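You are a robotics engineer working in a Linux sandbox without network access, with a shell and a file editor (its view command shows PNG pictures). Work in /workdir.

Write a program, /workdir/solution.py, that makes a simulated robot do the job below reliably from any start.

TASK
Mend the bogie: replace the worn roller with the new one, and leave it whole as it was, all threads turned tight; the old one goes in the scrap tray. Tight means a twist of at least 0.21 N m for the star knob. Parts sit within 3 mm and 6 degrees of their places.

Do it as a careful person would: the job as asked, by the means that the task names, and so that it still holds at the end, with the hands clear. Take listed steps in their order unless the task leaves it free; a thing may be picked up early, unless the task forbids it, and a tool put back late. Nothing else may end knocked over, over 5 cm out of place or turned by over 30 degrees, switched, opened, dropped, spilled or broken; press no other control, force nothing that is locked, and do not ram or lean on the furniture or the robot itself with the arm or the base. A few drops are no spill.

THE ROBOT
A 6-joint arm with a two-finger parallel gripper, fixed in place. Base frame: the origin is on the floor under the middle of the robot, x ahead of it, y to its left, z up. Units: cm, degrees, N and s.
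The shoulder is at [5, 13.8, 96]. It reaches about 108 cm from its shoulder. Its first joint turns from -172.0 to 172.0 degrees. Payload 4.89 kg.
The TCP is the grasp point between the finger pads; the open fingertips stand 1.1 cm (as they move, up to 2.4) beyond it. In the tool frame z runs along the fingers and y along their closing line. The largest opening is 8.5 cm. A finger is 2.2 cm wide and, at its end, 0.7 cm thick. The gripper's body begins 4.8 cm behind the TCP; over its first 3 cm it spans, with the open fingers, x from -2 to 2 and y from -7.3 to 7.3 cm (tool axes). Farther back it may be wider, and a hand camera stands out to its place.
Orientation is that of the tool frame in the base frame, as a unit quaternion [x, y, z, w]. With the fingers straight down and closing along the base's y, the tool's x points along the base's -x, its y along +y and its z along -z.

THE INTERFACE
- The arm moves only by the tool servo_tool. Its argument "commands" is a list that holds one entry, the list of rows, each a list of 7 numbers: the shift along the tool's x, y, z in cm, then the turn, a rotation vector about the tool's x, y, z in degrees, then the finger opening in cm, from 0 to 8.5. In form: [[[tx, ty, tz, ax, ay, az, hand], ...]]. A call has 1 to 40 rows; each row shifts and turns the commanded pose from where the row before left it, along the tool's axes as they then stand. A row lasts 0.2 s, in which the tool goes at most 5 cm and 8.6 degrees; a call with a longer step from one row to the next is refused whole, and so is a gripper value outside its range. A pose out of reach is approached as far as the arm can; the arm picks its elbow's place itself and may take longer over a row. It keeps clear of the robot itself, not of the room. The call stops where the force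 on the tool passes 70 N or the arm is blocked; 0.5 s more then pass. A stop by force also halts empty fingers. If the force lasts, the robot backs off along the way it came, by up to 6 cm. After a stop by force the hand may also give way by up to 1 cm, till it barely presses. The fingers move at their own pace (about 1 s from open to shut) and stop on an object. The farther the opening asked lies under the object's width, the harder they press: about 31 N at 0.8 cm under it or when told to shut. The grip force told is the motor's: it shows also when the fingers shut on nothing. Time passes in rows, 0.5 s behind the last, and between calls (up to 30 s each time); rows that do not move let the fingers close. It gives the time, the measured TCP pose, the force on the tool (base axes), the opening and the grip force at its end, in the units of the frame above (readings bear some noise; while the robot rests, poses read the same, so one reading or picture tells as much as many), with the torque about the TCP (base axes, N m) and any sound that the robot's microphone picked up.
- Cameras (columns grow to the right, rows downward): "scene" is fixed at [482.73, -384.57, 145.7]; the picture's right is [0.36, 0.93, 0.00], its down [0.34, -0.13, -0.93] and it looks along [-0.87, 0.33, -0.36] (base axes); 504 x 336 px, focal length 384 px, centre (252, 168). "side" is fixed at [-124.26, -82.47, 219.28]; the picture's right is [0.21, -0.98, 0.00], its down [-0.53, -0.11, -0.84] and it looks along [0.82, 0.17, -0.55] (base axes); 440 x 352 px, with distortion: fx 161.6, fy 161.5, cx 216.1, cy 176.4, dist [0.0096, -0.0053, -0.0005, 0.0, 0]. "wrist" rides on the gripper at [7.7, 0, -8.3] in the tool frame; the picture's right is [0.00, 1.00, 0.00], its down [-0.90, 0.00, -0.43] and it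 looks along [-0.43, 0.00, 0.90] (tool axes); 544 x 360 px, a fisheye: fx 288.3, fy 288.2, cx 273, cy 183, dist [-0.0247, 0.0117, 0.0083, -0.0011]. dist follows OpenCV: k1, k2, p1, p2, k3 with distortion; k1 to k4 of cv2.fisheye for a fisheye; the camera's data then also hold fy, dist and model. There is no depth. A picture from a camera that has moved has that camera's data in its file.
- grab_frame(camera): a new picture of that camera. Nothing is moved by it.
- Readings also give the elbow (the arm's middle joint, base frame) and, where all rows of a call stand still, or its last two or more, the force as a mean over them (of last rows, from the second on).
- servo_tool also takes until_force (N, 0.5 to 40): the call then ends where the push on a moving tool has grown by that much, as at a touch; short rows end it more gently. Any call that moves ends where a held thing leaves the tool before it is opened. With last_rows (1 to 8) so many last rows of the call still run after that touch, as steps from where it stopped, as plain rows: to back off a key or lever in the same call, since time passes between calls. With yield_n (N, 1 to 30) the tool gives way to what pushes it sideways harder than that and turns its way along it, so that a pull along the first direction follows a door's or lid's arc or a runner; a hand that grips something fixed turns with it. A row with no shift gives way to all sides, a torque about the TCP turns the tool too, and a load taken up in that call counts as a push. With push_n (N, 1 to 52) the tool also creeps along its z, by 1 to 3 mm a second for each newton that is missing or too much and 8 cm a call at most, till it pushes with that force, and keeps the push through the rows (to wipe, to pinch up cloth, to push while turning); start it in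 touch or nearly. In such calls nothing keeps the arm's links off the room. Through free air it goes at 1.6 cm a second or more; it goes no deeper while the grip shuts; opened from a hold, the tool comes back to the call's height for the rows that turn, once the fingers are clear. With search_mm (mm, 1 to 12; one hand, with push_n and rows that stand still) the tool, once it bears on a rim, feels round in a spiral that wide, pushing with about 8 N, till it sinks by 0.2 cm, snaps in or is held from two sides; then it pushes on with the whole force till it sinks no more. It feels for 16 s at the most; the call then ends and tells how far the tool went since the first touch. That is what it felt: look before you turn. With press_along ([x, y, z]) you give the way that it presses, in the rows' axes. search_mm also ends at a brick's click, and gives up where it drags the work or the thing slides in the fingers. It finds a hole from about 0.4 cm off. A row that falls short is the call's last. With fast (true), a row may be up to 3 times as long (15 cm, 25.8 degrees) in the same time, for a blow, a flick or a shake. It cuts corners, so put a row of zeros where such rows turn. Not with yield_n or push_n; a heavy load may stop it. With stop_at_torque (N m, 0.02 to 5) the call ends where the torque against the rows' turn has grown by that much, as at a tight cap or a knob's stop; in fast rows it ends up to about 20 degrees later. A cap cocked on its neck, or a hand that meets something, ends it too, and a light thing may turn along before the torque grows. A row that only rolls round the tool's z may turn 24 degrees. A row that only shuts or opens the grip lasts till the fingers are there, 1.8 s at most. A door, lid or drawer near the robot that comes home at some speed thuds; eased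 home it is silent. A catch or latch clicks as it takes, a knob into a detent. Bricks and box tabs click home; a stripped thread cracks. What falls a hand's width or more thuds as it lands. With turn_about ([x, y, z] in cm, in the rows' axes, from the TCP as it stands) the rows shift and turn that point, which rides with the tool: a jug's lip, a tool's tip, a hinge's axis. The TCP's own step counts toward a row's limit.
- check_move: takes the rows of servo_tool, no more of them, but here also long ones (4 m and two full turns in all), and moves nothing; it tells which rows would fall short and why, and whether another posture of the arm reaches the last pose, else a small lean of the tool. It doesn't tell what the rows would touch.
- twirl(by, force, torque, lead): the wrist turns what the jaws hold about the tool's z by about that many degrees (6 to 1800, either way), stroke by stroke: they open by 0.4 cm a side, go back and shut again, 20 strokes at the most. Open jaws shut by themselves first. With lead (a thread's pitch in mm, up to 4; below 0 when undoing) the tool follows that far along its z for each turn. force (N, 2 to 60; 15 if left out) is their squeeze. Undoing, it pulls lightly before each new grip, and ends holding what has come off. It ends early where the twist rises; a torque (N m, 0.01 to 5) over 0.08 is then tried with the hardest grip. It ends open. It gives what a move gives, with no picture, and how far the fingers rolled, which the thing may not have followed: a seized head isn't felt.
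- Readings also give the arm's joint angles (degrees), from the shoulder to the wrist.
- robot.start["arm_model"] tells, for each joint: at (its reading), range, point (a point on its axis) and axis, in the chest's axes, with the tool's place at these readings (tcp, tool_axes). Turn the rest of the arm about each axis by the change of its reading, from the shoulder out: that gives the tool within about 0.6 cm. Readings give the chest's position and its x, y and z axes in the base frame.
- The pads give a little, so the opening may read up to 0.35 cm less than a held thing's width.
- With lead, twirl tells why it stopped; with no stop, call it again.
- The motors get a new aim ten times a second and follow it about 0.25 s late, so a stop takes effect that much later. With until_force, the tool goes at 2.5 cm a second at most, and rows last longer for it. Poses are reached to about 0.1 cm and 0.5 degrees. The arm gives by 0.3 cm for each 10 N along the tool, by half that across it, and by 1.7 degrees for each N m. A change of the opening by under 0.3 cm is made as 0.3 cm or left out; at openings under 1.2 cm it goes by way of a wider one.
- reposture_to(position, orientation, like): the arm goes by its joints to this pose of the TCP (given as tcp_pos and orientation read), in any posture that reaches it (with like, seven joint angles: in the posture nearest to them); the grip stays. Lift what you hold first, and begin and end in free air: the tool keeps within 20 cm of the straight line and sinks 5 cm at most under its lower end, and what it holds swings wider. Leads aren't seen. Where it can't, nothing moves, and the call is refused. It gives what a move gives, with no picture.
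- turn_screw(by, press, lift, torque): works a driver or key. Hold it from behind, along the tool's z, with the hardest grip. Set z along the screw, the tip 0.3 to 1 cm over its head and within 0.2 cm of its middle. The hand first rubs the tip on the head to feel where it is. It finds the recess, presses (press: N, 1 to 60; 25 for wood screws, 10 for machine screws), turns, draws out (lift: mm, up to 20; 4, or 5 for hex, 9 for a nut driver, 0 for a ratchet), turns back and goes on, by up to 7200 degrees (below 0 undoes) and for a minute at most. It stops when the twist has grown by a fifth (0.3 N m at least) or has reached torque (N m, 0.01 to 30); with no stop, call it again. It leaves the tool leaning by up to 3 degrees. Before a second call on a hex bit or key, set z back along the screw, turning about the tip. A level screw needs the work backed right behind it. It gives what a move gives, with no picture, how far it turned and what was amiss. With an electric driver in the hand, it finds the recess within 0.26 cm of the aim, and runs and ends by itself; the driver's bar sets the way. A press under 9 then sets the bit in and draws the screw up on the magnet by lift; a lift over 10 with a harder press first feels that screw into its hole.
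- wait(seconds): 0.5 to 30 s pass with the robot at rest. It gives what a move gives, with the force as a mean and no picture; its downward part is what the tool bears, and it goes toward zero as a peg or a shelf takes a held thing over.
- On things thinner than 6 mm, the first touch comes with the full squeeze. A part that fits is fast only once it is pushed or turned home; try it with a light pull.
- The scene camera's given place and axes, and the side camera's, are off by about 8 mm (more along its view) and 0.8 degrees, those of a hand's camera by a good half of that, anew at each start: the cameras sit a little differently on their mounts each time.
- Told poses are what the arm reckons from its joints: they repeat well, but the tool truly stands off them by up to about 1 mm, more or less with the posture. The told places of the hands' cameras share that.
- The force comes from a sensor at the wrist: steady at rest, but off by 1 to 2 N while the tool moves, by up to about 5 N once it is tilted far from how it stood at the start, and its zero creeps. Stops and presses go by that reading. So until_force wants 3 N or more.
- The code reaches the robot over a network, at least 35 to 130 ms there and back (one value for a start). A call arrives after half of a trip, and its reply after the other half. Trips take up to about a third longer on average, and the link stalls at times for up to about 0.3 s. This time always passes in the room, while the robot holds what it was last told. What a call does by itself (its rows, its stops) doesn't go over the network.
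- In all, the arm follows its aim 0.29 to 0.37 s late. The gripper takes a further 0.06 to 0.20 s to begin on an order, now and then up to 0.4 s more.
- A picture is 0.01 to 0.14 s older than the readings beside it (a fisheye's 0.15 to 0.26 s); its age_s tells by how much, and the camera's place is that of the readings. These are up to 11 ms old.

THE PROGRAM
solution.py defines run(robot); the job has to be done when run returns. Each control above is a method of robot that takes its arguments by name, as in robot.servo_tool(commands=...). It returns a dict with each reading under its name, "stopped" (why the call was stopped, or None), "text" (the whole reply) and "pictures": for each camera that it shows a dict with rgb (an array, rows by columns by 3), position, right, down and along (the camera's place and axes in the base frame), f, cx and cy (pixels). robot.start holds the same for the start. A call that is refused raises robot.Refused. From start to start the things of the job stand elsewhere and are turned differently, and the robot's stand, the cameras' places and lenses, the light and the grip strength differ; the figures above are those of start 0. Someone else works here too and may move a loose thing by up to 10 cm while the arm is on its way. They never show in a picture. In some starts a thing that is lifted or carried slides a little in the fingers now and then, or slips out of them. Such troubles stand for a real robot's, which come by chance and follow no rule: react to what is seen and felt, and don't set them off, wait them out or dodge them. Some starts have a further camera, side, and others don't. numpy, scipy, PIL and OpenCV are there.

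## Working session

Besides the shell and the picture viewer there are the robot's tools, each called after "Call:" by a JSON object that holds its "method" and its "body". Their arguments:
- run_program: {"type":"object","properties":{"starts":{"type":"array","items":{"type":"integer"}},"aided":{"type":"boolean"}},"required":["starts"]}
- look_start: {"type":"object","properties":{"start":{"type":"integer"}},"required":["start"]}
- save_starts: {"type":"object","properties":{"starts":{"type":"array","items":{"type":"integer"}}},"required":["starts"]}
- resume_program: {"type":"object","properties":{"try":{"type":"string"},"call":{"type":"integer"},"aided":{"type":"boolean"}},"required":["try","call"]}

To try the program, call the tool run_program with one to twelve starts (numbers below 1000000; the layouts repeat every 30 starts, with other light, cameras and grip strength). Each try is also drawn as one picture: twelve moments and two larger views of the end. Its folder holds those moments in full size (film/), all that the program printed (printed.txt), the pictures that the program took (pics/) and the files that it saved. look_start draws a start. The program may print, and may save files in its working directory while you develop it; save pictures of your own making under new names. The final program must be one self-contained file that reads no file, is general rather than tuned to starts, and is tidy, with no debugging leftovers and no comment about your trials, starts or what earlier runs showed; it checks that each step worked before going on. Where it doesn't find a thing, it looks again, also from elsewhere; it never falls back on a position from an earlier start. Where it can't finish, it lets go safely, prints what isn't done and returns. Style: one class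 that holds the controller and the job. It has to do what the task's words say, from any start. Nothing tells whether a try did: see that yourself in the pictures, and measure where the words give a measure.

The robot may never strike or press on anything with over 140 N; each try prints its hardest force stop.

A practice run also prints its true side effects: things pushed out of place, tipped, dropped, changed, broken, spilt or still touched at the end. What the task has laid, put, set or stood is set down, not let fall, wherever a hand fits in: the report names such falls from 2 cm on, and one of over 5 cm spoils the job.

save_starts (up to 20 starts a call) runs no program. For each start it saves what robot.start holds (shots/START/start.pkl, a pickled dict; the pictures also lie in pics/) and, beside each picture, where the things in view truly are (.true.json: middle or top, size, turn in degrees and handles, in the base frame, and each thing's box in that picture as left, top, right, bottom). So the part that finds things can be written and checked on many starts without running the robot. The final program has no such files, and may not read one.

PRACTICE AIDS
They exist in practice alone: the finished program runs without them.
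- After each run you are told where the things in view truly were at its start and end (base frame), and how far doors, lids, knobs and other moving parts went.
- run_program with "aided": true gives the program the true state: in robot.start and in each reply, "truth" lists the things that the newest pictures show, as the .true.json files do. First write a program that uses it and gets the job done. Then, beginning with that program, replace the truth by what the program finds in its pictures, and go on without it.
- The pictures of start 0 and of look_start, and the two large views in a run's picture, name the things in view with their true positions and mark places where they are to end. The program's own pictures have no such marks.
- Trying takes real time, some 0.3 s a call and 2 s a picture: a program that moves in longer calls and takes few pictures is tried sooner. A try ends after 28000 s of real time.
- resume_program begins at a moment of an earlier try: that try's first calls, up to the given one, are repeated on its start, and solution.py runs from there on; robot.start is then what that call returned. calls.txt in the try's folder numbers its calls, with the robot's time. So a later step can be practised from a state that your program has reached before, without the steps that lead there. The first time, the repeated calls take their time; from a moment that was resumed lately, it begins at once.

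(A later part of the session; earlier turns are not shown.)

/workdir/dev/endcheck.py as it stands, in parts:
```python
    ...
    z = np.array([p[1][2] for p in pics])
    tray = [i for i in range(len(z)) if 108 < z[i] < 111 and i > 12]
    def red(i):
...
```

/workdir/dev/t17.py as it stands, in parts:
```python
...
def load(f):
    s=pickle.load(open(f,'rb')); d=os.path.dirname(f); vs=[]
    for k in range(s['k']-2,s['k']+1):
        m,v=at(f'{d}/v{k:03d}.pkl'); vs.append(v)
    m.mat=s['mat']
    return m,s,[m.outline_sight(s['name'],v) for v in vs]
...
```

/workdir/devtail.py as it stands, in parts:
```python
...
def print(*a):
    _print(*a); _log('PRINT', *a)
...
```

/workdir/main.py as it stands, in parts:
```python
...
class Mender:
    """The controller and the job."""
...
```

View /workdir/pics/end.png

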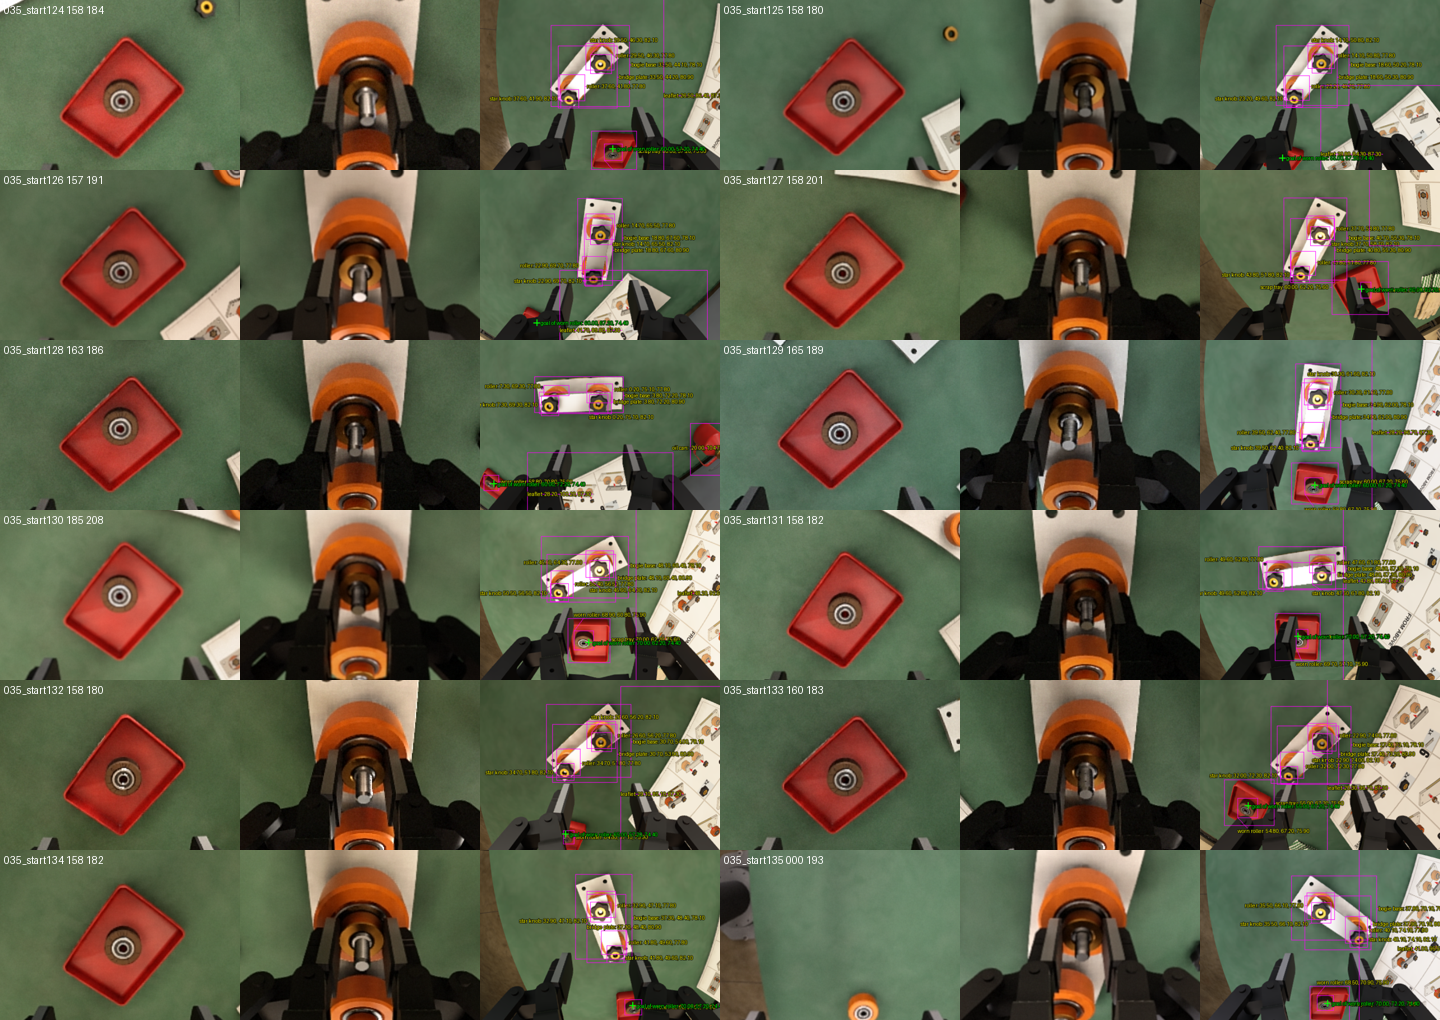

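Call:
{"method": "run_program", "body": {"starts": [1006,2317,4028,7749,13570,28031,55502,90753,123454,345675,678906,987657], "aided": false}}

```text
start 1006: the program ran to its end; ended at 600 s after 240 calls; force stops 0; side effects: none; picture: runs/036_start1006/film.png
truly, at the start (base frame, cm): bogie base middle [48.8, 69.2, 78.1], turned 28.0 degrees; roller middle [44.8, 67.1, 77.8], turned 28.0 degrees; roller middle [39.4, 55.8, 75.5], turned 60.0 degrees; bridge plate middle [48.8, 69.2, 80.9], turned 28.0 degrees; scrap top [70.0, 62.2, 74.4], turned 3.0 degrees
truly, at the end (base frame, cm): bogie base middle [48.9, 69.2, 78.1], turned 28.0 degrees; roller middle [44.8, 67.1, 77.8], turned 28.0 degrees; roller middle [52.9, 71.4, 77.8], turned -134.0 degrees; bridge plate middle [48.8, 69.2, 80.9], turned 28.0 degrees; star knob middle [44.8, 67.1, 82.1], turned -29.0 degrees; star knob middle [52.9, 71.4, 82.1], turned -32.0 degrees; scrap top [70.0, 62.2, 74.4], turned 3.0 degrees; leaflet middle [47.1, 96.4, 87.3], turned 1.0 degrees; scrap tray middle [70.0, 62.2, 75.6], turned 3.0 degrees
spacer: the fingers did not close on it
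second knob: turned with 0.36 N m
first knob: turned with 0.31 N m
The bogie is mended.

start 2317: the program ran to its end; ended at 544 s after 224 calls; force stops 0; side effects: none; picture: runs/036_start2317/film.png
truly, at the start (base frame, cm): bogie base middle [40.8, 55.4, 78.1], turned -49.0 degrees; roller middle [37.7, 58.8, 77.8], turned -49.0 degrees; roller middle [19.7, 63.3, 75.5], turned 128.0 degrees; bridge plate middle [40.8, 55.4, 80.9], turned -49.0 degrees; star knob middle [37.7, 58.8, 82.1], turned -49.0 degrees; star knob middle [43.8, 51.9, 82.1], turned -49.0 degrees; worn roller middle [43.8, 51.9, 77.8], turned -49.0 degrees; scrap top [60.0, 62.2, 74.4], turned 3.0 degrees
truly, at the end (base frame, cm): bogie base middle [40.7, 55.4, 78.1], turned -49.0 degrees; roller middle [37.7, 58.8, 77.8], turned -49.0 degrees; roller middle [43.7, 51.9, 77.8], turned -146.0 degrees; bridge plate middle [40.7, 55.4, 80.9], turned -49.0 degrees; star knob middle [37.7, 58.8, 82.1], turned -95.0 degrees; star knob middle [43.7, 51.9, 82.1], turned 142.0 degrees; worn roller middle [60.0, 61.9, 75.9], turned -90.0 degrees; scrap top [60.0, 62.2, 74.4], turned 3.0 degrees; scrap tray middle [60.0, 62.2, 75.6], turned 3.0 degrees; leaflet middle [26.0, 91.3, 87.3], turned -9.0 degrees
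second knob: turned with 0.45 N m
first knob: turned with 0.31 N m
The bogie is mended.

start 4028: the program ran to its end; ended at 574 s after 235 calls; force stops 0; side effects: none; picture: runs/036_start4028/film.png
truly, at the start (base frame, cm): bogie base middle [3.7, 72.3, 78.1], turned -39.0 degrees; roller middle [0.2, 75.2, 77.8], turned -39.0 degrees; roller middle [46.5, 59.2, 75.5], turned 173.0 degrees; bridge plate middle [3.7, 72.3, 80.9], turned -39.0 degrees; star knob middle [0.2, 75.2, 82.1], turned -39.0 degrees; star knob middle [7.3, 69.3, 82.1], turned -39.0 degrees; worn roller middle [7.3, 69.3, 77.8], turned -39.0 degrees; scrap top [60.0, 72.2, 74.4], turned 3.0 degrees
truly, at the end (base frame, cm): bogie base middle [3.7, 72.2, 78.1], turned -39.0 degrees; roller middle [0.1, 75.1, 77.8], turned -39.0 degrees; roller middle [7.2, 69.3, 77.8], turned -97.0 degrees; bridge plate middle [3.7, 72.2, 80.9], turned -39.0 degrees; star knob middle [0.1, 75.1, 82.1], turned 128.0 degrees; star knob middle [7.2, 69.3, 82.1], turned 158.0 degrees; worn roller middle [58.4, 70.7, 75.9], turned -85.0 degrees; scrap top [60.0, 72.2, 74.4], turned 3.0 degrees; oil can middle [-20.0, 104.7, 83.3], turned 15.0 degrees; leaflet middle [28.2, 100.2, 87.3], turned -6.0 degrees
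second knob: turned with 0.33 N m
first knob: the fingers did not close on it
first knob: turned with 0.35 N m
The bogie is mended.

start 7749: the program ran to its end; ended at 567 s after 233 calls; force stops 0; side effects: none; picture: runs/036_start7749/film.png
truly, at the start (base frame, cm): bogie base middle [34.8, 62.0, 78.1], turned 5.0 degrees; roller middle [30.2, 61.7, 77.8], turned 5.0 degrees; roller middle [2.3, 68.6, 75.5], turned 35.0 degrees; bridge plate middle [34.8, 62.0, 80.9], turned 5.0 degrees; star knob middle [30.2, 61.7, 82.1], turned 5.0 degrees; star knob middle [39.4, 62.4, 82.1], turned 5.0 degrees; worn roller middle [39.4, 62.4, 77.8], turned 5.0 degrees; scrap top [60.0, 67.2, 74.4], turned 3.0 degrees
truly, at the end (base frame, cm): bogie base middle [34.7, 61.9, 78.1], turned 4.0 degrees; roller middle [30.1, 61.6, 77.8], turned 4.0 degrees; roller middle [39.2, 62.3, 77.8], turned 172.0 degrees; bridge plate middle [34.7, 62.0, 80.9], turned 4.0 degrees; star knob middle [30.1, 61.6, 82.1], turned -57.0 degrees; star knob middle [39.3, 62.3, 82.1], turned -31.0 degrees; worn roller middle [59.7, 66.6, 75.9], turned -87.0 degrees; scrap top [60.0, 67.2, 74.4], turned 3.0 degrees; leaflet middle [28.2, 96.7, 87.3], turned 10.0 degrees; scrap tray middle [60.0, 67.2, 75.6], turned 3.0 degrees
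spacer: it slipped out of the fingers
second knob: turned with 0.35 N m
first knob: turned with 0.39 N m
The bogie is mended.

start 13570: the program ran to its end; ended at 549 s after 224 calls; force stops 0; side effects: none; picture: runs/036_start13570/film.png
truly, at the start (base frame, cm): bogie base middle [48.0, 60.3, 78.1], turned -58.0 degrees; bronze spacer middle [45.6, 64.2, 79.8], turned -58.0 degrees; roller middle [45.6, 64.2, 77.8], turned -58.0 degrees; roller middle [15.1, 65.7, 75.5], turned -178.0 degrees; bridge plate middle [48.0, 60.3, 80.9], turned -58.0 degrees; worn roller middle [50.4, 56.4, 77.8], turned -58.0 degrees; scrap top [70.0, 62.2, 74.4], turned 3.0 degrees
truly, at the end (base frame, cm): bogie base middle [48.0, 60.3, 78.1], turned -58.0 degrees; roller middle [45.6, 64.2, 77.8], turned -59.0 degrees; roller middle [50.4, 56.4, 77.8], turned -100.0 degrees; bridge plate middle [48.0, 60.4, 80.9], turned -59.0 degrees; star knob middle [45.6, 64.2, 82.1], turned -101.0 degrees; star knob middle [50.4, 56.4, 82.1], turned 131.0 degrees; worn roller middle [69.7, 61.9, 75.9], turned -90.0 degrees; scrap top [70.0, 62.2, 74.4], turned 3.0 degrees; leaflet middle [48.2, 92.6, 87.3], turned -12.0 degrees; scrap tray middle [70.0, 62.2, 75.6], turned 3.0 degrees
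second knob: turned with 0.36 N m
first knob: turned with 0.36 N m
The bogie is mended.

start 28031: the program ran to its end; ended at 596 s after 241 calls; force stops 0; side effects: none; picture: runs/036_start28031/film.png
truly, at the start (base frame, cm): bogie base middle [48.6, 57.3, 78.1], turned -77.0 degrees; roller middle [47.6, 61.8, 77.8], turned -77.0 degrees; roller middle [29.4, 64.1, 75.5], turned 74.0 degrees; bridge plate middle [48.6, 57.3, 80.9], turned -77.0 degrees; star knob middle [47.6, 61.8, 82.1], turned -77.0 degrees; star knob middle [49.6, 52.8, 82.1], turned -77.0 degrees; worn roller middle [49.6, 52.8, 77.8], turned -77.0 degrees; scrap top [70.0, 57.2, 74.4], turned 3.0 degrees
truly, at the end (base frame, cm): bogie base middle [48.6, 57.3, 78.1], turned -77.0 degrees; roller middle [47.6, 61.8, 77.8], turned -77.0 degrees; roller middle [49.6, 52.8, 77.8], turned 136.0 degrees; bridge plate middle [48.6, 57.3, 80.9], turned -78.0 degrees; star knob middle [47.6, 61.8, 82.1], turned -109.0 degrees; star knob middle [49.6, 52.8, 82.1], turned 125.0 degrees; worn roller middle [70.1, 57.0, 75.9], turned -90.0 degrees; scrap top [70.0, 57.2, 74.4], turned 3.0 degrees; leaflet middle [42.8, 85.9, 87.3], turned -10.0 degrees; scrap tray middle [70.0, 57.2, 75.6], turned 3.0 degrees
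plate: the fingers met something on the way down
second knob: turned with 0.33 N m
first knob: turned with 0.31 N m
The bogie is mended.

start 55502: the program ran to its end; ended at 573 s after 233 calls; force stops 0; side effects: none; picture: runs/036_start55502/film.png
truly, at the start (base frame, cm): bogie base middle [46.6, 68.2, 78.1], turned 32.0 degrees; roller middle [42.7, 65.8, 77.8], turned 32.0 degrees; roller middle [22.7, 70.4, 75.5], turned 70.0 degrees; bridge plate middle [46.6, 68.2, 80.9], turned 32.0 degrees; star knob middle [42.7, 65.8, 82.1], turned 32.0 degrees; star knob middle [50.5, 70.7, 82.1], turned 32.0 degrees; worn roller middle [50.5, 70.7, 77.8], turned 32.0 degrees
truly, at the end (base frame, cm): bogie base middle [46.6, 68.2, 78.1], turned 32.0 degrees; roller middle [42.7, 65.7, 77.8], turned 32.0 degrees; roller middle [50.4, 70.7, 77.8], turned -120.0 degrees; bridge plate middle [46.6, 68.2, 80.9], turned 32.0 degrees; star knob middle [42.7, 65.7, 82.1], turned -28.0 degrees; star knob middle [50.5, 70.7, 82.1], turned -56.0 degrees; worn roller middle [68.4, 70.7, 75.9], turned -91.0 degrees; scrap top [70.0, 72.2, 74.4], turned 3.0 degrees; leaflet middle [34.3, 96.0, 87.3], turned -8.0 degrees; scrap tray middle [70.0, 72.2, 75.6], turned 3.0 degrees
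worn roller: it slipped out of the fingers
second knob: turned with 0.36 N m
first knob: turned with 0.33 N m
The bogie is mended.

start 90753: the program ran to its end; ended at 559 s after 228 calls; force stops 0; side effects: none; picture: runs/036_start90753/film.png
truly, at the start (base frame, cm): bogie base middle [41.6, 64.3, 78.1], turned 14.0 degrees; roller middle [37.2, 63.2, 77.8], turned 14.0 degrees; roller middle [20.4, 50.9, 75.5], turned 9.0 degrees; bridge plate middle [41.6, 64.3, 80.9], turned 14.0 degrees; star knob middle [37.2, 63.2, 82.1], turned 14.0 degrees; star knob middle [46.1, 65.4, 82.1], turned 14.0 degrees; worn roller middle [46.1, 65.4, 77.8], turned 14.0 degrees; scrap top [65.0, 57.2, 74.4], turned 3.0 degrees; oil can middle [-15.0, 89.7, 83.3], turned 15.0 degrees
truly, at the end (base frame, cm): bogie base middle [41.6, 64.3, 78.1], turned 14.0 degrees; roller middle [37.1, 63.2, 77.8], turned 14.0 degrees; roller middle [46.1, 65.4, 77.8], turned 160.0 degrees; bridge plate middle [41.6, 64.4, 80.9], turned 14.0 degrees; star knob middle [37.1, 63.2, 82.1], turned -38.0 degrees; star knob middle [46.1, 65.4, 82.1], turned -45.0 degrees; worn roller middle [64.9, 57.2, 75.9], turned -89.0 degrees; leaflet middle [28.1, 86.5, 87.3], turned -13.0 degrees; scrap tray middle [65.0, 57.2, 75.6], turned 3.0 degrees
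second knob: turned with 0.31 N m
first knob: turned with 0.34 N m
The bogie is mended.

start 123454: the program ran to its end; ended at 541 s after 224 calls; force stops 0; side effects: none; picture: runs/036_start123454/film.png
truly, at the start (base frame, cm): bogie base middle [33.6, 44.1, 78.1], turned -29.0 degrees; roller middle [29.6, 46.3, 77.8], turned -29.0 degrees; roller middle [19.5, 60.5, 75.5], turned -134.0 degrees; bridge plate middle [33.6, 44.1, 80.9], turned -29.0 degrees; star knob middle [29.6, 46.3, 82.1], turned -29.0 degrees; star knob middle [37.6, 41.8, 82.1], turned -29.0 degrees; worn roller middle [37.6, 41.8, 77.8], turned -29.0 degrees; scrap top [60.0, 57.2, 74.4], turned 3.0 degrees; scrap tray middle [60.0, 57.2, 75.6], turned 3.0 degrees
truly, at the end (base frame, cm): bogie base middle [33.6, 44.2, 78.1], turned -29.0 degrees; roller middle [29.6, 46.4, 77.8], turned -29.0 degrees; roller middle [37.6, 42.0, 77.8], turned -26.0 degrees; bridge plate middle [33.6, 44.2, 80.9], turned -29.0 degrees; star knob middle [29.6, 46.4, 82.1], turned -60.0 degrees; star knob middle [37.6, 42.0, 82.1], turned -28.0 degrees; worn roller middle [59.6, 57.0, 75.9], turned -90.0 degrees; scrap top [60.0, 57.2, 74.4], turned 3.0 degrees; scrap tray middle [60.0, 57.2, 75.6], turned 3.0 degrees; leaflet middle [26.5, 86.4, 87.3], turned 8.0 degrees
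second knob: turned with 0.34 N m
first knob: turned with 0.34 N m
The bogie is mended.

start 345675: the program ran to its end; ended at 573 s after 224 calls; force stops 0; side effects: none; picture: runs/036_start345675/film.png
truly, at the start (base frame, cm): bogie base middle [37.8, 70.2, 78.1], turned 60.0 degrees; roller middle [35.5, 66.2, 77.8], turned 60.0 degrees; roller middle [15.6, 52.9, 75.5], turned 41.0 degrees; bridge plate middle [37.8, 70.2, 80.9], turned 60.0 degrees; star knob middle [35.5, 66.2, 82.1], turned 60.0 degrees; star knob middle [40.1, 74.2, 82.1], turned 60.0 degrees; worn roller middle [40.1, 74.2, 77.8], turned 60.0 degrees; scrap top [70.0, 72.2, 74.4], turned 3.0 degrees
truly, at the end (base frame, cm): bogie base middle [37.7, 70.3, 78.1], turned 61.0 degrees; roller middle [35.5, 66.3, 77.8], turned 61.0 degrees; roller middle [40.0, 74.3, 77.8], turned -113.0 degrees; bridge plate middle [37.7, 70.3, 80.9], turned 60.0 degrees; star knob middle [35.5, 66.3, 82.1], turned 2.0 degrees; star knob middle [40.0, 74.3, 82.1], turned -31.0 degrees; worn roller middle [68.5, 70.7, 75.9], turned -104.0 degrees; scrap top [70.0, 72.2, 74.4], turned 3.0 degrees; leaflet middle [41.0, 95.5, 87.3], turned -8.0 degrees; scrap tray middle [70.0, 72.2, 75.6], turned 3.0 degrees
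second knob: turned with 0.40 N m
first knob: turned with 0.32 N m
The bogie is mended.

start 678906: the program ran to its end; ended at 622 s after 253 calls; force stops 0; side effects: none; picture: runs/036_start678906/film.png
truly, at the start (base frame, cm): bogie base middle [18.9, 67.5, 78.1], turned 27.0 degrees; roller middle [14.8, 65.5, 77.8], turned 27.0 degrees; roller middle [36.5, 65.7, 75.5], turned 140.0 degrees; bridge plate middle [18.9, 67.5, 80.9], turned 27.0 degrees; star knob middle [14.8, 65.5, 82.1], turned 27.0 degrees; star knob middle [23.0, 69.6, 82.1], turned 27.0 degrees; worn roller middle [23.0, 69.6, 77.8], turned 27.0 degrees
truly, at the end (base frame, cm): bogie base middle [18.8, 67.5, 78.1], turned 27.0 degrees; roller middle [14.7, 65.5, 77.8], turned 27.0 degrees; roller middle [22.9, 69.6, 77.8], turned -62.0 degrees; bridge plate middle [18.8, 67.5, 80.9], turned 26.0 degrees; star knob middle [14.7, 65.5, 82.1], turned -39.0 degrees; star knob middle [22.9, 69.6, 82.1], turned -15.0 degrees; leaflet middle [41.7, 89.8, 87.3], turned 3.0 degrees
plate: it slipped out of the fingers
plate: the fingers did not close on it
second knob: turned with 0.33 N m
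first knob: turned with 0.34 N m
The bogie is mended.

start 987657: the program ran to its end; ended at 552 s after 224 calls; force stops 0; side effects: none; picture: runs/036_start987657/film.png
truly, at the start (base frame, cm): bogie base middle [42.6, 36.3, 78.1], turned 46.0 degrees; roller middle [39.4, 33.0, 77.8], turned 46.0 degrees; roller middle [21.4, 44.4, 75.5], turned -101.0 degrees; bridge plate middle [42.6, 36.3, 80.9], turned 46.0 degrees; star knob middle [39.4, 33.0, 82.1], turned 46.0 degrees; star knob middle [45.8, 39.6, 82.1], turned 46.0 degrees; worn roller middle [45.8, 39.6, 77.8], turned 46.0 degrees
truly, at the end (base frame, cm): bogie base middle [42.7, 36.5, 78.1], turned 46.0 degrees; roller middle [39.4, 33.2, 77.8], turned 46.0 degrees; roller middle [45.9, 39.8, 77.8], turned 86.0 degrees; bridge plate middle [42.7, 36.5, 80.9], turned 46.0 degrees; star knob middle [39.5, 33.2, 82.1], turned -2.0 degrees; star knob middle [45.9, 39.8, 82.1], turned -84.0 degrees; worn roller middle [69.7, 57.0, 75.9], turned -90.0 degrees; scrap top [70.0, 57.2, 74.4], turned 3.0 degrees
second knob: turned with 0.42 N m
first knob: turned with 0.35 N m
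The bogie is mended.
```

```bash
cd /workdir && sed -i 's/108 < z\[i\] < 111/106 < z[i] < 112.5/' dev/endcheck.py && python3 dev/endcheck.py 036
```

```text
(no output)
```

View /workdir/pics/end.png

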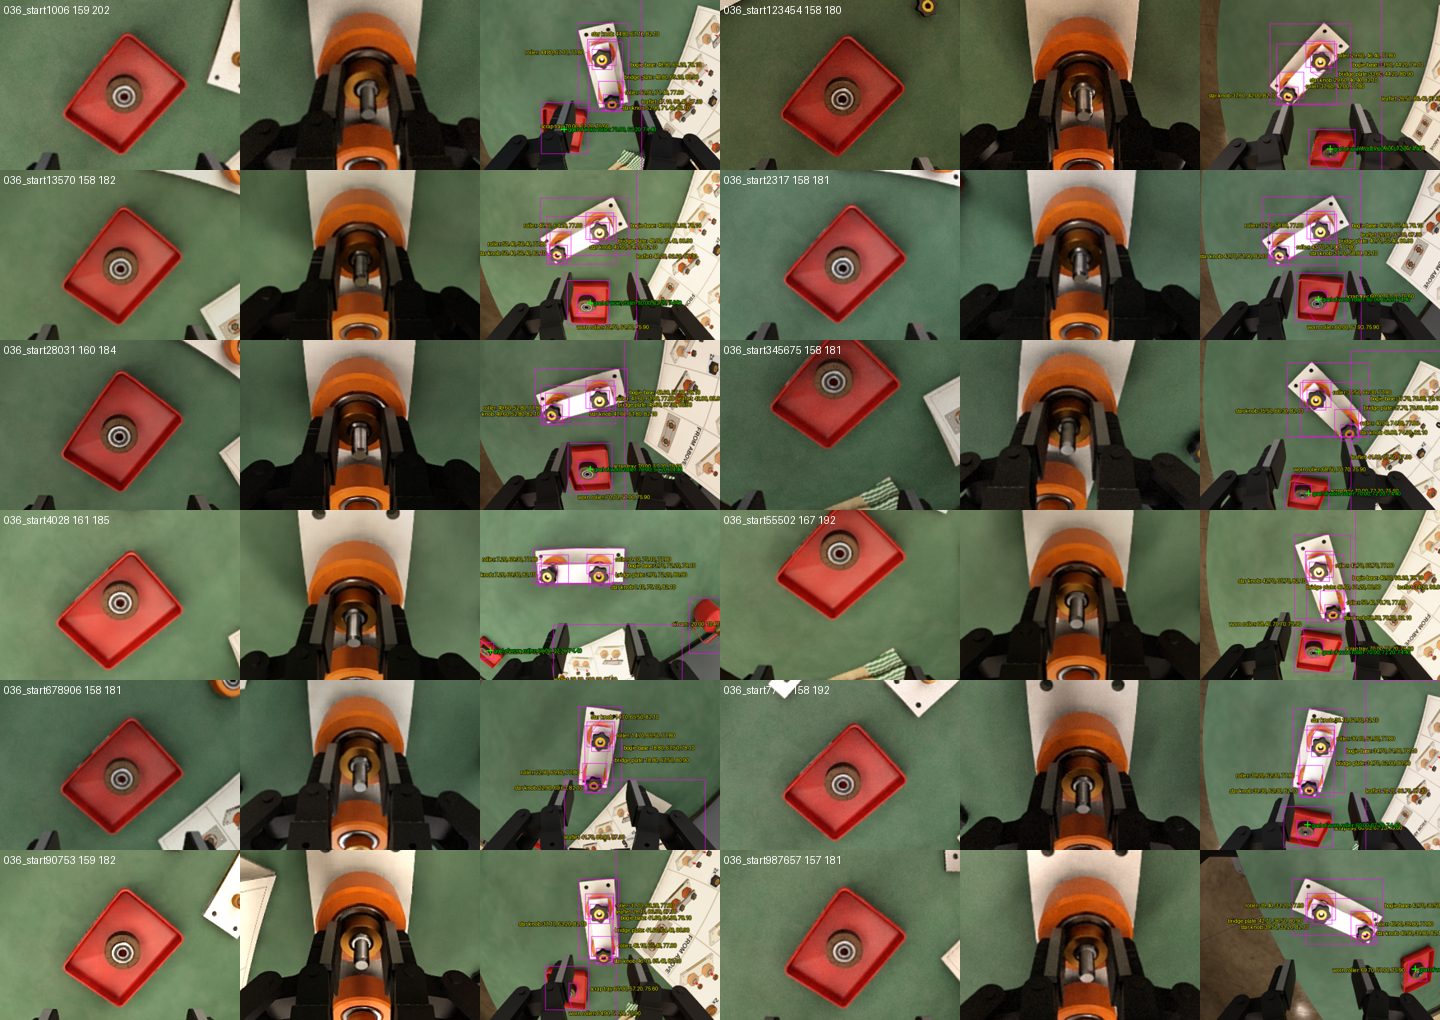

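```bash
cd /workdir && (cat main.py; cat <<'EOF'


# development only: every ordinary set-down fails
def _fail(self, place, yaw):
    raise RuntimeError("forced failure")
Mender.lower = _fail
EOF
) > solution.py
```

```text
(no output)
```

Call:
{"method": "run_program", "body": {"starts": [112], "aided": true}}

```text
start 112: the program ran to its end; ended at 142 s after 69 calls; force stops 0; side effects: none; picture: runs/037_start112/film.png
truly, at the start (base frame, cm): bogie base middle [43.3, 73.8, 78.1], turned -39.0 degrees; bronze spacer middle [39.7, 76.7, 79.8], turned -39.0 degrees; roller middle [39.7, 76.7, 77.8], turned -39.0 degrees; bronze spacer middle [46.8, 70.8, 79.8], turned -39.0 degrees; roller middle [46.9, 48.1, 75.5], turned -82.0 degrees; bridge plate middle [43.3, 73.8, 80.9], turned -39.0 degrees; star knob middle [39.7, 76.7, 82.1], turned -39.0 degrees; star knob middle [46.8, 70.8, 82.1], turned -39.0 degrees; worn roller middle [46.8, 70.8, 77.8], turned -39.0 degrees; scrap top [70.0, 67.2, 74.4], turned 3.0 degrees
truly, at the end (base frame, cm): bogie base middle [43.3, 73.8, 78.1], turned -39.0 degrees; roller middle [39.8, 76.7, 77.8], turned -39.0 degrees; roller middle [46.9, 48.1, 75.5], turned -82.0 degrees; bridge plate middle [43.3, 73.8, 80.9], turned -39.0 degrees; star knob middle [31.0, 65.7, 74.8], turned -150.0 degrees; star knob middle [46.9, 70.8, 82.1], turned -39.0 degrees; worn roller middle [46.9, 70.8, 77.8], turned -39.0 degrees; scrap top [70.0, 67.2, 74.4], turned 3.0 degrees; leaflet middle [45.1, 98.9, 87.3], turned 0.0 degrees
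first knob: forced failure
first knob: forced failure
first knob: forced failure
first knob: forced failure
first knob: forced failure
first knob: forced failure
first knob: forced failure
first knob: forced failure
Stopped: forced failure
Not done: take off the first knob; take off the second knob; take off the plate; take off the spacer; scrap the worn roller; fit the new roller; fit the spacer; fit the plate; screw on the second knob; screw on the first knob.
```

```bash
cd /workdir && cp main.py solution.py && cmp solution.py runs/028_start112/solution.py
```

```text
(no output)
```

Call:
{"method": "run_program", "body": {"starts": [137,138,139,140,141,3017,30018,60019,300020,600021,900022,450026], "aided": false}}

```text
start 137: the program ran to its end; ended at 531 s after 223 calls; force stops 0; side effects: none; picture: runs/038_start137/film.png
truly, at the start (base frame, cm): bogie base middle [27.8, 64.8, 78.1], turned -46.0 degrees; roller middle [24.6, 68.1, 77.8], turned -46.0 degrees; roller middle [5.1, 68.9, 75.5], turned -28.0 degrees; bridge plate middle [27.8, 64.8, 80.9], turned -46.0 degrees; star knob middle [24.6, 68.1, 82.1], turned -46.0 degrees; star knob middle [31.0, 61.5, 82.1], turned -46.0 degrees; worn roller middle [31.0, 61.5, 77.8], turned -46.0 degrees; scrap top [55.0, 67.2, 74.4], turned 3.0 degrees
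truly, at the end (base frame, cm): bogie base middle [27.8, 64.7, 78.1], turned -46.0 degrees; roller middle [24.7, 68.0, 77.8], turned -46.0 degrees; roller middle [31.0, 61.4, 77.8], turned 55.0 degrees; bridge plate middle [27.9, 64.7, 80.9], turned -46.0 degrees; star knob middle [24.6, 68.0, 82.1], turned -81.0 degrees; star knob middle [31.0, 61.4, 82.1], turned 142.0 degrees; leaflet middle [13.5, 94.2, 87.3], turned 6.0 degrees; scrap tray middle [55.0, 67.2, 75.6], turned 3.0 degrees
second knob: turned with 0.36 N m
first knob: turned with 0.38 N m
The bogie is mended.

start 138: the program ran to its end; ended at 551 s after 225 calls; force stops 0; side effects: none; picture: runs/038_start138/film.png
truly, at the start (base frame, cm): bogie base middle [26.2, 44.4, 78.1], turned -22.0 degrees; roller middle [22.0, 46.1, 77.8], turned -22.0 degrees; roller middle [7.8, 60.3, 75.5], turned 44.0 degrees; bridge plate middle [26.2, 44.4, 80.9], turned -22.0 degrees; star knob middle [22.0, 46.1, 82.1], turned -22.0 degrees; star knob middle [30.5, 42.7, 82.1], turned -22.0 degrees; worn roller middle [30.5, 42.7, 77.8], turned -22.0 degrees; scrap top [60.0, 57.2, 74.4], turned 3.0 degrees; leaflet middle [34.3, 84.1, 87.3], turned -15.0 degrees; scrap tray middle [60.0, 57.2, 75.6], turned 3.0 degrees
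truly, at the end (base frame, cm): bogie base middle [26.0, 44.5, 78.1], turned -22.0 degrees; roller middle [21.7, 46.2, 77.8], turned -21.0 degrees; roller middle [30.3, 42.8, 77.8], turned 159.0 degrees; bridge plate middle [26.0, 44.5, 80.9], turned -22.0 degrees; star knob middle [21.7, 46.2, 82.1], turned -73.0 degrees; star knob middle [30.3, 42.8, 82.1], turned -27.0 degrees; worn roller middle [59.6, 56.9, 75.9], turned -90.0 degrees; scrap top [60.0, 57.2, 74.4], turned 3.0 degrees; leaflet middle [34.3, 84.1, 87.3], turned -15.0 degrees
second knob: turned with 0.32 N m
first knob: turned with 0.37 N m
The bogie is mended.

start 139: the program ran to its end; ended at 561 s after 223 calls; force stops 0; side effects: none; picture: runs/038_start139/film.png
truly, at the start (base frame, cm): bogie base middle [49.2, 48.1, 78.1], turned 7.0 degrees; roller middle [44.6, 47.5, 77.8], turned 7.0 degrees; roller middle [9.2, 68.0, 75.5], turned -114.0 degrees; bridge plate middle [49.2, 48.1, 80.9], turned 7.0 degrees; star knob middle [44.6, 47.5, 82.1], turned 7.0 degrees; star knob middle [53.8, 48.6, 82.1], turned 7.0 degrees; worn roller middle [53.8, 48.6, 77.8], turned 7.0 degrees
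truly, at the end (base frame, cm): bogie base middle [49.3, 47.9, 78.1], turned 7.0 degrees; roller middle [44.7, 47.4, 77.8], turned 7.0 degrees; roller middle [53.8, 48.4, 77.8], turned 32.0 degrees; bridge plate middle [49.3, 47.9, 80.9], turned 7.0 degrees; star knob middle [44.7, 47.4, 82.1], turned -48.0 degrees; star knob middle [53.8, 48.4, 82.1], turned -51.0 degrees; worn roller middle [70.0, 57.1, 75.9], turned -90.0 degrees; scrap tray middle [70.0, 57.2, 75.6], turned 3.0 degrees; leaflet middle [52.0, 82.1, 87.3], turned 2.0 degrees
second knob: turned with 0.35 N m
first knob: turned with 0.36 N m
The bogie is mended.

start 140: the program ran to its end; ended at 564 s after 225 calls; force stops 0; side effects: none; picture: runs/038_start140/film.png
truly, at the start (base frame, cm): bogie base middle [47.0, 55.0, 78.1], turned 51.0 degrees; roller middle [44.1, 51.4, 77.8], turned 51.0 degrees; roller middle [20.5, 60.8, 75.5], turned -38.0 degrees; bridge plate middle [47.0, 55.0, 80.9], turned 51.0 degrees; star knob middle [44.1, 51.4, 82.1], turned 51.0 degrees; worn roller middle [49.9, 58.6, 77.8], turned 51.0 degrees
truly, at the end (base frame, cm): bogie base middle [47.0, 55.0, 78.1], turned 51.0 degrees; roller middle [44.1, 51.5, 77.8], turned 51.0 degrees; roller middle [49.9, 58.6, 77.8], turned 159.0 degrees; bridge plate middle [47.0, 55.0, 80.9], turned 50.0 degrees; star knob middle [44.1, 51.5, 82.1], turned -16.0 degrees; star knob middle [49.9, 58.6, 82.1], turned -39.0 degrees; worn roller middle [73.6, 60.7, 75.9], turned -97.0 degrees; scrap tray middle [75.0, 62.2, 75.6], turned 3.0 degrees; leaflet middle [42.7, 91.8, 87.3], turned 14.0 degrees
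second knob: turned with 0.33 N m
first knob: turned with 0.32 N m
The bogie is mended.

start 141: the program ran to its end; ended at 549 s after 225 calls; force stops 0; side effects: none; picture: runs/038_start141/film.png
truly, at the start (base frame, cm): bogie base middle [47.1, 62.6, 78.1], turned 18.0 degrees; roller middle [42.7, 61.2, 77.8], turned 18.0 degrees; roller middle [19.4, 53.5, 75.5], turned -72.0 degrees; bridge plate middle [47.1, 62.6, 80.9], turned 18.0 degrees; star knob middle [42.7, 61.2, 82.1], turned 18.0 degrees; worn roller middle [51.4, 64.0, 77.8], turned 18.0 degrees; oil can middle [-10.0, 94.7, 83.3], turned 15.0 degrees
truly, at the end (base frame, cm): bogie base middle [47.0, 62.6, 78.1], turned 18.0 degrees; roller middle [42.7, 61.1, 77.8], turned 18.0 degrees; roller middle [51.4, 64.0, 77.8], turned 85.0 degrees; bridge plate middle [47.1, 62.6, 80.9], turned 18.0 degrees; star knob middle [42.7, 61.1, 82.1], turned -44.0 degrees; star knob middle [51.4, 64.0, 82.1], turned -57.0 degrees; worn roller middle [68.9, 60.6, 75.9], turned -90.0 degrees; scrap top [70.0, 62.2, 74.4], turned 3.0 degrees; leaflet middle [33.4, 86.1, 87.3], turned -5.0 degrees; scrap tray middle [70.0, 62.2, 75.6], turned 3.0 degrees
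second knob: turned with 0.36 N m
first knob: turned with 0.33 N m
The bogie is mended.

start 3017: the program ran to its end; ended at 594 s after 253 calls; force stops 0; side effects: none; picture: runs/038_start3017/film.png
truly, at the start (base frame, cm): bogie base middle [27.8, 64.8, 78.1], turned -46.0 degrees; roller middle [24.6, 68.1, 77.8], turned -46.0 degrees; roller middle [5.1, 68.9, 75.5], turned -28.0 degrees; bridge plate middle [27.8, 64.8, 80.9], turned -46.0 degrees; star knob middle [24.6, 68.1, 82.1], turned -46.0 degrees; star knob middle [31.0, 61.5, 82.1], turned -46.0 degrees; worn roller middle [31.0, 61.5, 77.8], turned -46.0 degrees; scrap top [55.0, 67.2, 74.4], turned 3.0 degrees
truly, at the end (base frame, cm): bogie base middle [27.8, 64.8, 78.1], turned -46.0 degrees; roller middle [24.6, 68.1, 77.8], turned -46.0 degrees; roller middle [31.0, 61.5, 77.8], turned 55.0 degrees; bridge plate middle [27.8, 64.8, 80.9], turned -46.0 degrees; star knob middle [24.6, 68.1, 82.1], turned -77.0 degrees; star knob middle [31.1, 61.5, 82.1], turned 174.0 degrees; scrap top [55.0, 67.2, 74.4], turned 3.0 degrees; leaflet middle [13.5, 94.2, 87.3], turned 6.0 degrees; scrap tray middle [55.0, 67.2, 75.6], turned 3.0 degrees
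second knob: it slipped out of the fingers
plate: it slipped out of the fingers
second knob: turned with 0.33 N m
first knob: turned with 0.42 N m
The bogie is mended.

start 30018: the program ran to its end; ended at 544 s after 226 calls; force stops 0; side effects: none; picture: runs/038_start30018/film.png
truly, at the start (base frame, cm): bogie base middle [26.2, 44.4, 78.1], turned -22.0 degrees; roller middle [22.0, 46.1, 77.8], turned -22.0 degrees; roller middle [7.8, 60.3, 75.5], turned 44.0 degrees; bridge plate middle [26.2, 44.4, 80.9], turned -22.0 degrees; star knob middle [22.0, 46.1, 82.1], turned -22.0 degrees; star knob middle [30.5, 42.7, 82.1], turned -22.0 degrees; worn roller middle [30.5, 42.7, 77.8], turned -22.0 degrees; scrap top [60.0, 57.2, 74.4], turned 3.0 degrees; leaflet middle [34.3, 84.1, 87.3], turned -15.0 degrees; scrap tray middle [60.0, 57.2, 75.6], turned 3.0 degrees
truly, at the end (base frame, cm): bogie base middle [26.1, 44.4, 78.1], turned -21.0 degrees; roller middle [21.8, 46.0, 77.8], turned -22.0 degrees; roller middle [30.3, 42.7, 77.8], turned 159.0 degrees; bridge plate middle [26.2, 44.4, 80.9], turned -22.0 degrees; star knob middle [21.8, 46.1, 82.1], turned -67.0 degrees; star knob middle [30.4, 42.7, 82.1], turned -38.0 degrees; worn roller middle [59.6, 57.1, 75.9], turned -90.0 degrees; scrap top [60.0, 57.2, 74.4], turned 3.0 degrees; leaflet middle [34.3, 84.1, 87.3], turned -15.0 degrees
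second knob: turned with 0.31 N m
first knob: turned with 0.36 N m
The bogie is mended.

start 60019: the program ran to its end; ended at 586 s after 251 calls; force stops 0; side effects: none; picture: runs/038_start60019/film.png
truly, at the start (base frame, cm): bogie base middle [49.2, 48.1, 78.1], turned 7.0 degrees; roller middle [44.6, 47.5, 77.8], turned 7.0 degrees; roller middle [9.2, 68.0, 75.5], turned -114.0 degrees; bridge plate middle [49.2, 48.1, 80.9], turned 7.0 degrees; star knob middle [44.6, 47.5, 82.1], turned 7.0 degrees; star knob middle [53.8, 48.6, 82.1], turned 7.0 degrees; worn roller middle [53.8, 48.6, 77.8], turned 7.0 degrees; scrap top [70.0, 57.2, 74.4], turned 3.0 degrees
truly, at the end (base frame, cm): bogie base middle [49.2, 48.0, 78.1], turned 7.0 degrees; roller middle [44.6, 47.5, 77.8], turned 7.0 degrees; roller middle [53.7, 48.5, 77.8], turned -117.0 degrees; bridge plate middle [49.2, 48.0, 80.9], turned 7.0 degrees; star knob middle [44.6, 47.4, 82.1], turned -48.0 degrees; star knob middle [53.7, 48.5, 82.1], turned -52.0 degrees; worn roller middle [70.0, 57.0, 75.9], turned -95.0 degrees; scrap tray middle [70.0, 57.2, 75.6], turned 3.0 degrees; leaflet middle [52.0, 82.1, 87.3], turned 2.0 degrees
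new roller: it slipped out of the fingers
plate: it slipped out of the fingers
second knob: turned with 0.38 N m
first knob: turned with 0.35 N m
The bogie is mended.

start 300020: the program ran to its end; ended at 570 s after 230 calls; force stops 0; side effects: none; picture: runs/038_start300020/film.png
truly, at the start (base frame, cm): bogie base middle [47.0, 55.0, 78.1], turned 51.0 degrees; roller middle [44.1, 51.5, 77.8], turned 51.0 degrees; roller middle [20.5, 60.8, 75.5], turned -38.0 degrees; bridge plate middle [47.0, 55.0, 80.9], turned 51.0 degrees; star knob middle [44.1, 51.5, 82.1], turned 51.0 degrees; star knob middle [49.9, 58.6, 82.1], turned 51.0 degrees; worn roller middle [49.9, 58.6, 77.8], turned 51.0 degrees; scrap top [75.0, 62.2, 74.4], turned 3.0 degrees
truly, at the end (base frame, cm): bogie base middle [46.9, 54.8, 78.1], turned 50.0 degrees; roller middle [44.0, 51.3, 77.8], turned 50.0 degrees; roller middle [49.9, 58.3, 77.8], turned 159.0 degrees; bridge plate middle [47.0, 54.9, 80.9], turned 50.0 degrees; star knob middle [44.0, 51.3, 82.1], turned 2.0 degrees; star knob middle [49.9, 58.4, 82.1], turned -66.0 degrees; worn roller middle [73.7, 60.7, 75.9], turned -97.0 degrees; scrap tray middle [75.0, 62.2, 75.6], turned 3.0 degrees; leaflet middle [42.7, 91.8, 87.3], turned 14.0 degrees
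second knob: turned with 0.36 N m
first knob: turned with 0.35 N m
The bogie is mended.

start 600021: the program ran to its end; ended at 1082 s after 434 calls; force stops 0; side effects: none; picture: runs/038_start600021/film.png
truly, at the start (base frame, cm): bogie base middle [47.1, 62.6, 78.1], turned 18.0 degrees; roller middle [42.7, 61.2, 77.8], turned 18.0 degrees; roller middle [19.4, 53.5, 75.5], turned -72.0 degrees; bridge plate middle [47.1, 62.6, 80.9], turned 18.0 degrees; star knob middle [42.7, 61.2, 82.1], turned 18.0 degrees; star knob middle [51.4, 64.0, 82.1], turned 18.0 degrees; worn roller middle [51.4, 64.0, 77.8], turned 18.0 degrees; scrap top [70.0, 62.2, 74.4], turned 3.0 degrees; leaflet middle [33.4, 86.1, 87.3], turned -5.0 degrees
truly, at the end (base frame, cm): bogie base middle [47.1, 62.6, 78.1], turned 18.0 degrees; roller middle [42.7, 61.2, 77.8], turned 18.0 degrees; roller middle [19.4, 53.5, 75.5], turned -72.0 degrees; bridge plate middle [47.1, 62.6, 80.9], turned 18.0 degrees; star knob middle [51.4, 64.0, 82.1], turned 18.0 degrees; worn roller middle [51.4, 64.0, 77.8], turned 18.0 degrees; scrap top [70.0, 62.2, 74.4], turned 3.0 degrees; scrap tray middle [70.0, 62.2, 75.6], turned 3.0 degrees; leaflet middle [33.4, 86.1, 87.3], turned -5.0 degrees
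first knob: it slipped out of the fingers
first knob: the fingers did not close on it
first knob: the fingers did not close on it
first knob: the fingers did not close on it
first knob: the fingers did not close on it
first knob: the fingers did not close on it
first knob: the fingers did not close on it
first knob: the fingers met something on the way down
Not done: take off the first knob; take off the second knob; take off the plate; take off the spacer; scrap the worn roller; fit the new roller; fit the spacer; fit the plate; screw on the second knob; screw on the first knob.

start 900022: the program ran to its end; ended at 582 s after 255 calls; force stops 0; side effects: none; picture: runs/038_start900022/film.png
truly, at the start (base frame, cm): bogie base middle [43.3, 73.8, 78.1], turned -39.0 degrees; roller middle [39.7, 76.7, 77.8], turned -39.0 degrees; roller middle [46.9, 48.0, 75.5], turned -82.0 degrees; bridge plate middle [43.3, 73.8, 80.9], turned -39.0 degrees; star knob middle [39.7, 76.7, 82.1], turned -39.0 degrees; star knob middle [46.9, 70.8, 82.1], turned -39.0 degrees; worn roller middle [46.9, 70.8, 77.8], turned -39.0 degrees
truly, at the end (base frame, cm): bogie base middle [43.1, 73.7, 78.1], turned -40.0 degrees; roller middle [39.6, 76.7, 77.8], turned -40.0 degrees; roller middle [46.7, 70.8, 77.8], turned 15.0 degrees; bridge plate middle [43.2, 73.7, 80.9], turned -39.0 degrees; star knob middle [39.6, 76.7, 82.1], turned -71.0 degrees; star knob middle [46.7, 70.8, 82.1], turned 135.0 degrees; leaflet middle [45.1, 98.9, 87.3], turned 0.0 degrees; scrap tray middle [70.0, 67.2, 75.6], turned 3.0 degrees
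plate: it has shifted in the fingers
second knob: turned with 0.33 N m
first knob: turned with 0.28 N m
The bogie is mended.

start 450026: the program ran to its end; ended at 573 s after 223 calls; force stops 0; side effects: none; picture: runs/038_start450026/film.png
truly, at the start (base frame, cm): bogie base middle [19.4, 53.0, 78.1], turned -21.0 degrees; roller middle [15.1, 54.6, 77.8], turned -21.0 degrees; roller middle [16.3, 74.8, 75.5], turned -142.0 degrees; bridge plate middle [19.4, 53.0, 80.9], turned -21.0 degrees; star knob middle [15.1, 54.6, 82.1], turned -21.0 degrees; star knob middle [23.7, 51.3, 82.1], turned -21.0 degrees; worn roller middle [23.7, 51.3, 77.8], turned -21.0 degrees; scrap top [33.3, 76.8, 74.4], turned 177.0 degrees
truly, at the end (base frame, cm): bogie base middle [19.4, 53.0, 78.1], turned -21.0 degrees; roller middle [15.1, 54.7, 77.8], turned -21.0 degrees; roller middle [23.7, 51.4, 77.8], turned -49.0 degrees; bridge plate middle [19.5, 53.1, 80.9], turned -21.0 degrees; star knob middle [15.1, 54.7, 82.1], turned -86.0 degrees; star knob middle [23.7, 51.4, 82.1], turned -12.0 degrees; worn roller middle [33.4, 76.2, 75.9], turned -90.0 degrees; scrap top [33.3, 76.8, 74.4], turned 177.0 degrees; scrap tray middle [33.3, 76.8, 75.6], turned 177.0 degrees
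second knob: turned with 0.32 N m
first knob: turned with 0.31 N m
The bogie is mended.
```

```bash
cd /workdir && cat > dev/mont.py <<'EOF'
import sys, glob, json
from PIL import Image, ImageDraw
run, a, b, cols, w = sys.argv[1], *map(int, sys.argv[2:6])
h = w * 360 // 544
js = [j for j in sorted(glob.glob(f'runs/{run}/pics/*_wrist.json')) if a <= int(j.split('/')[-1][:3]) <= b]
m = Image.new('RGB', (w * cols, h * ((len(js) + cols - 1) // cols)))
for k, j in enumerate(js):
    t = Image.open(j.replace('.json', '.png')).convert('RGB').resize((w, h), Image.LANCZOS)
    ImageDraw.Draw(t).text((3, 3), j.split('/')[-1][:3] + ' %.0f %.0f %.1f' % tuple(json.load(open(j))['position']), fill='yellow')
    m.paste(t, (w * (k % cols), h * (k // cols)))
m.save('pics/m.png'); print(len(js))
EOF
python3 dev/mont.py 038_start600021 10 95 5 300
```

```text
21
```

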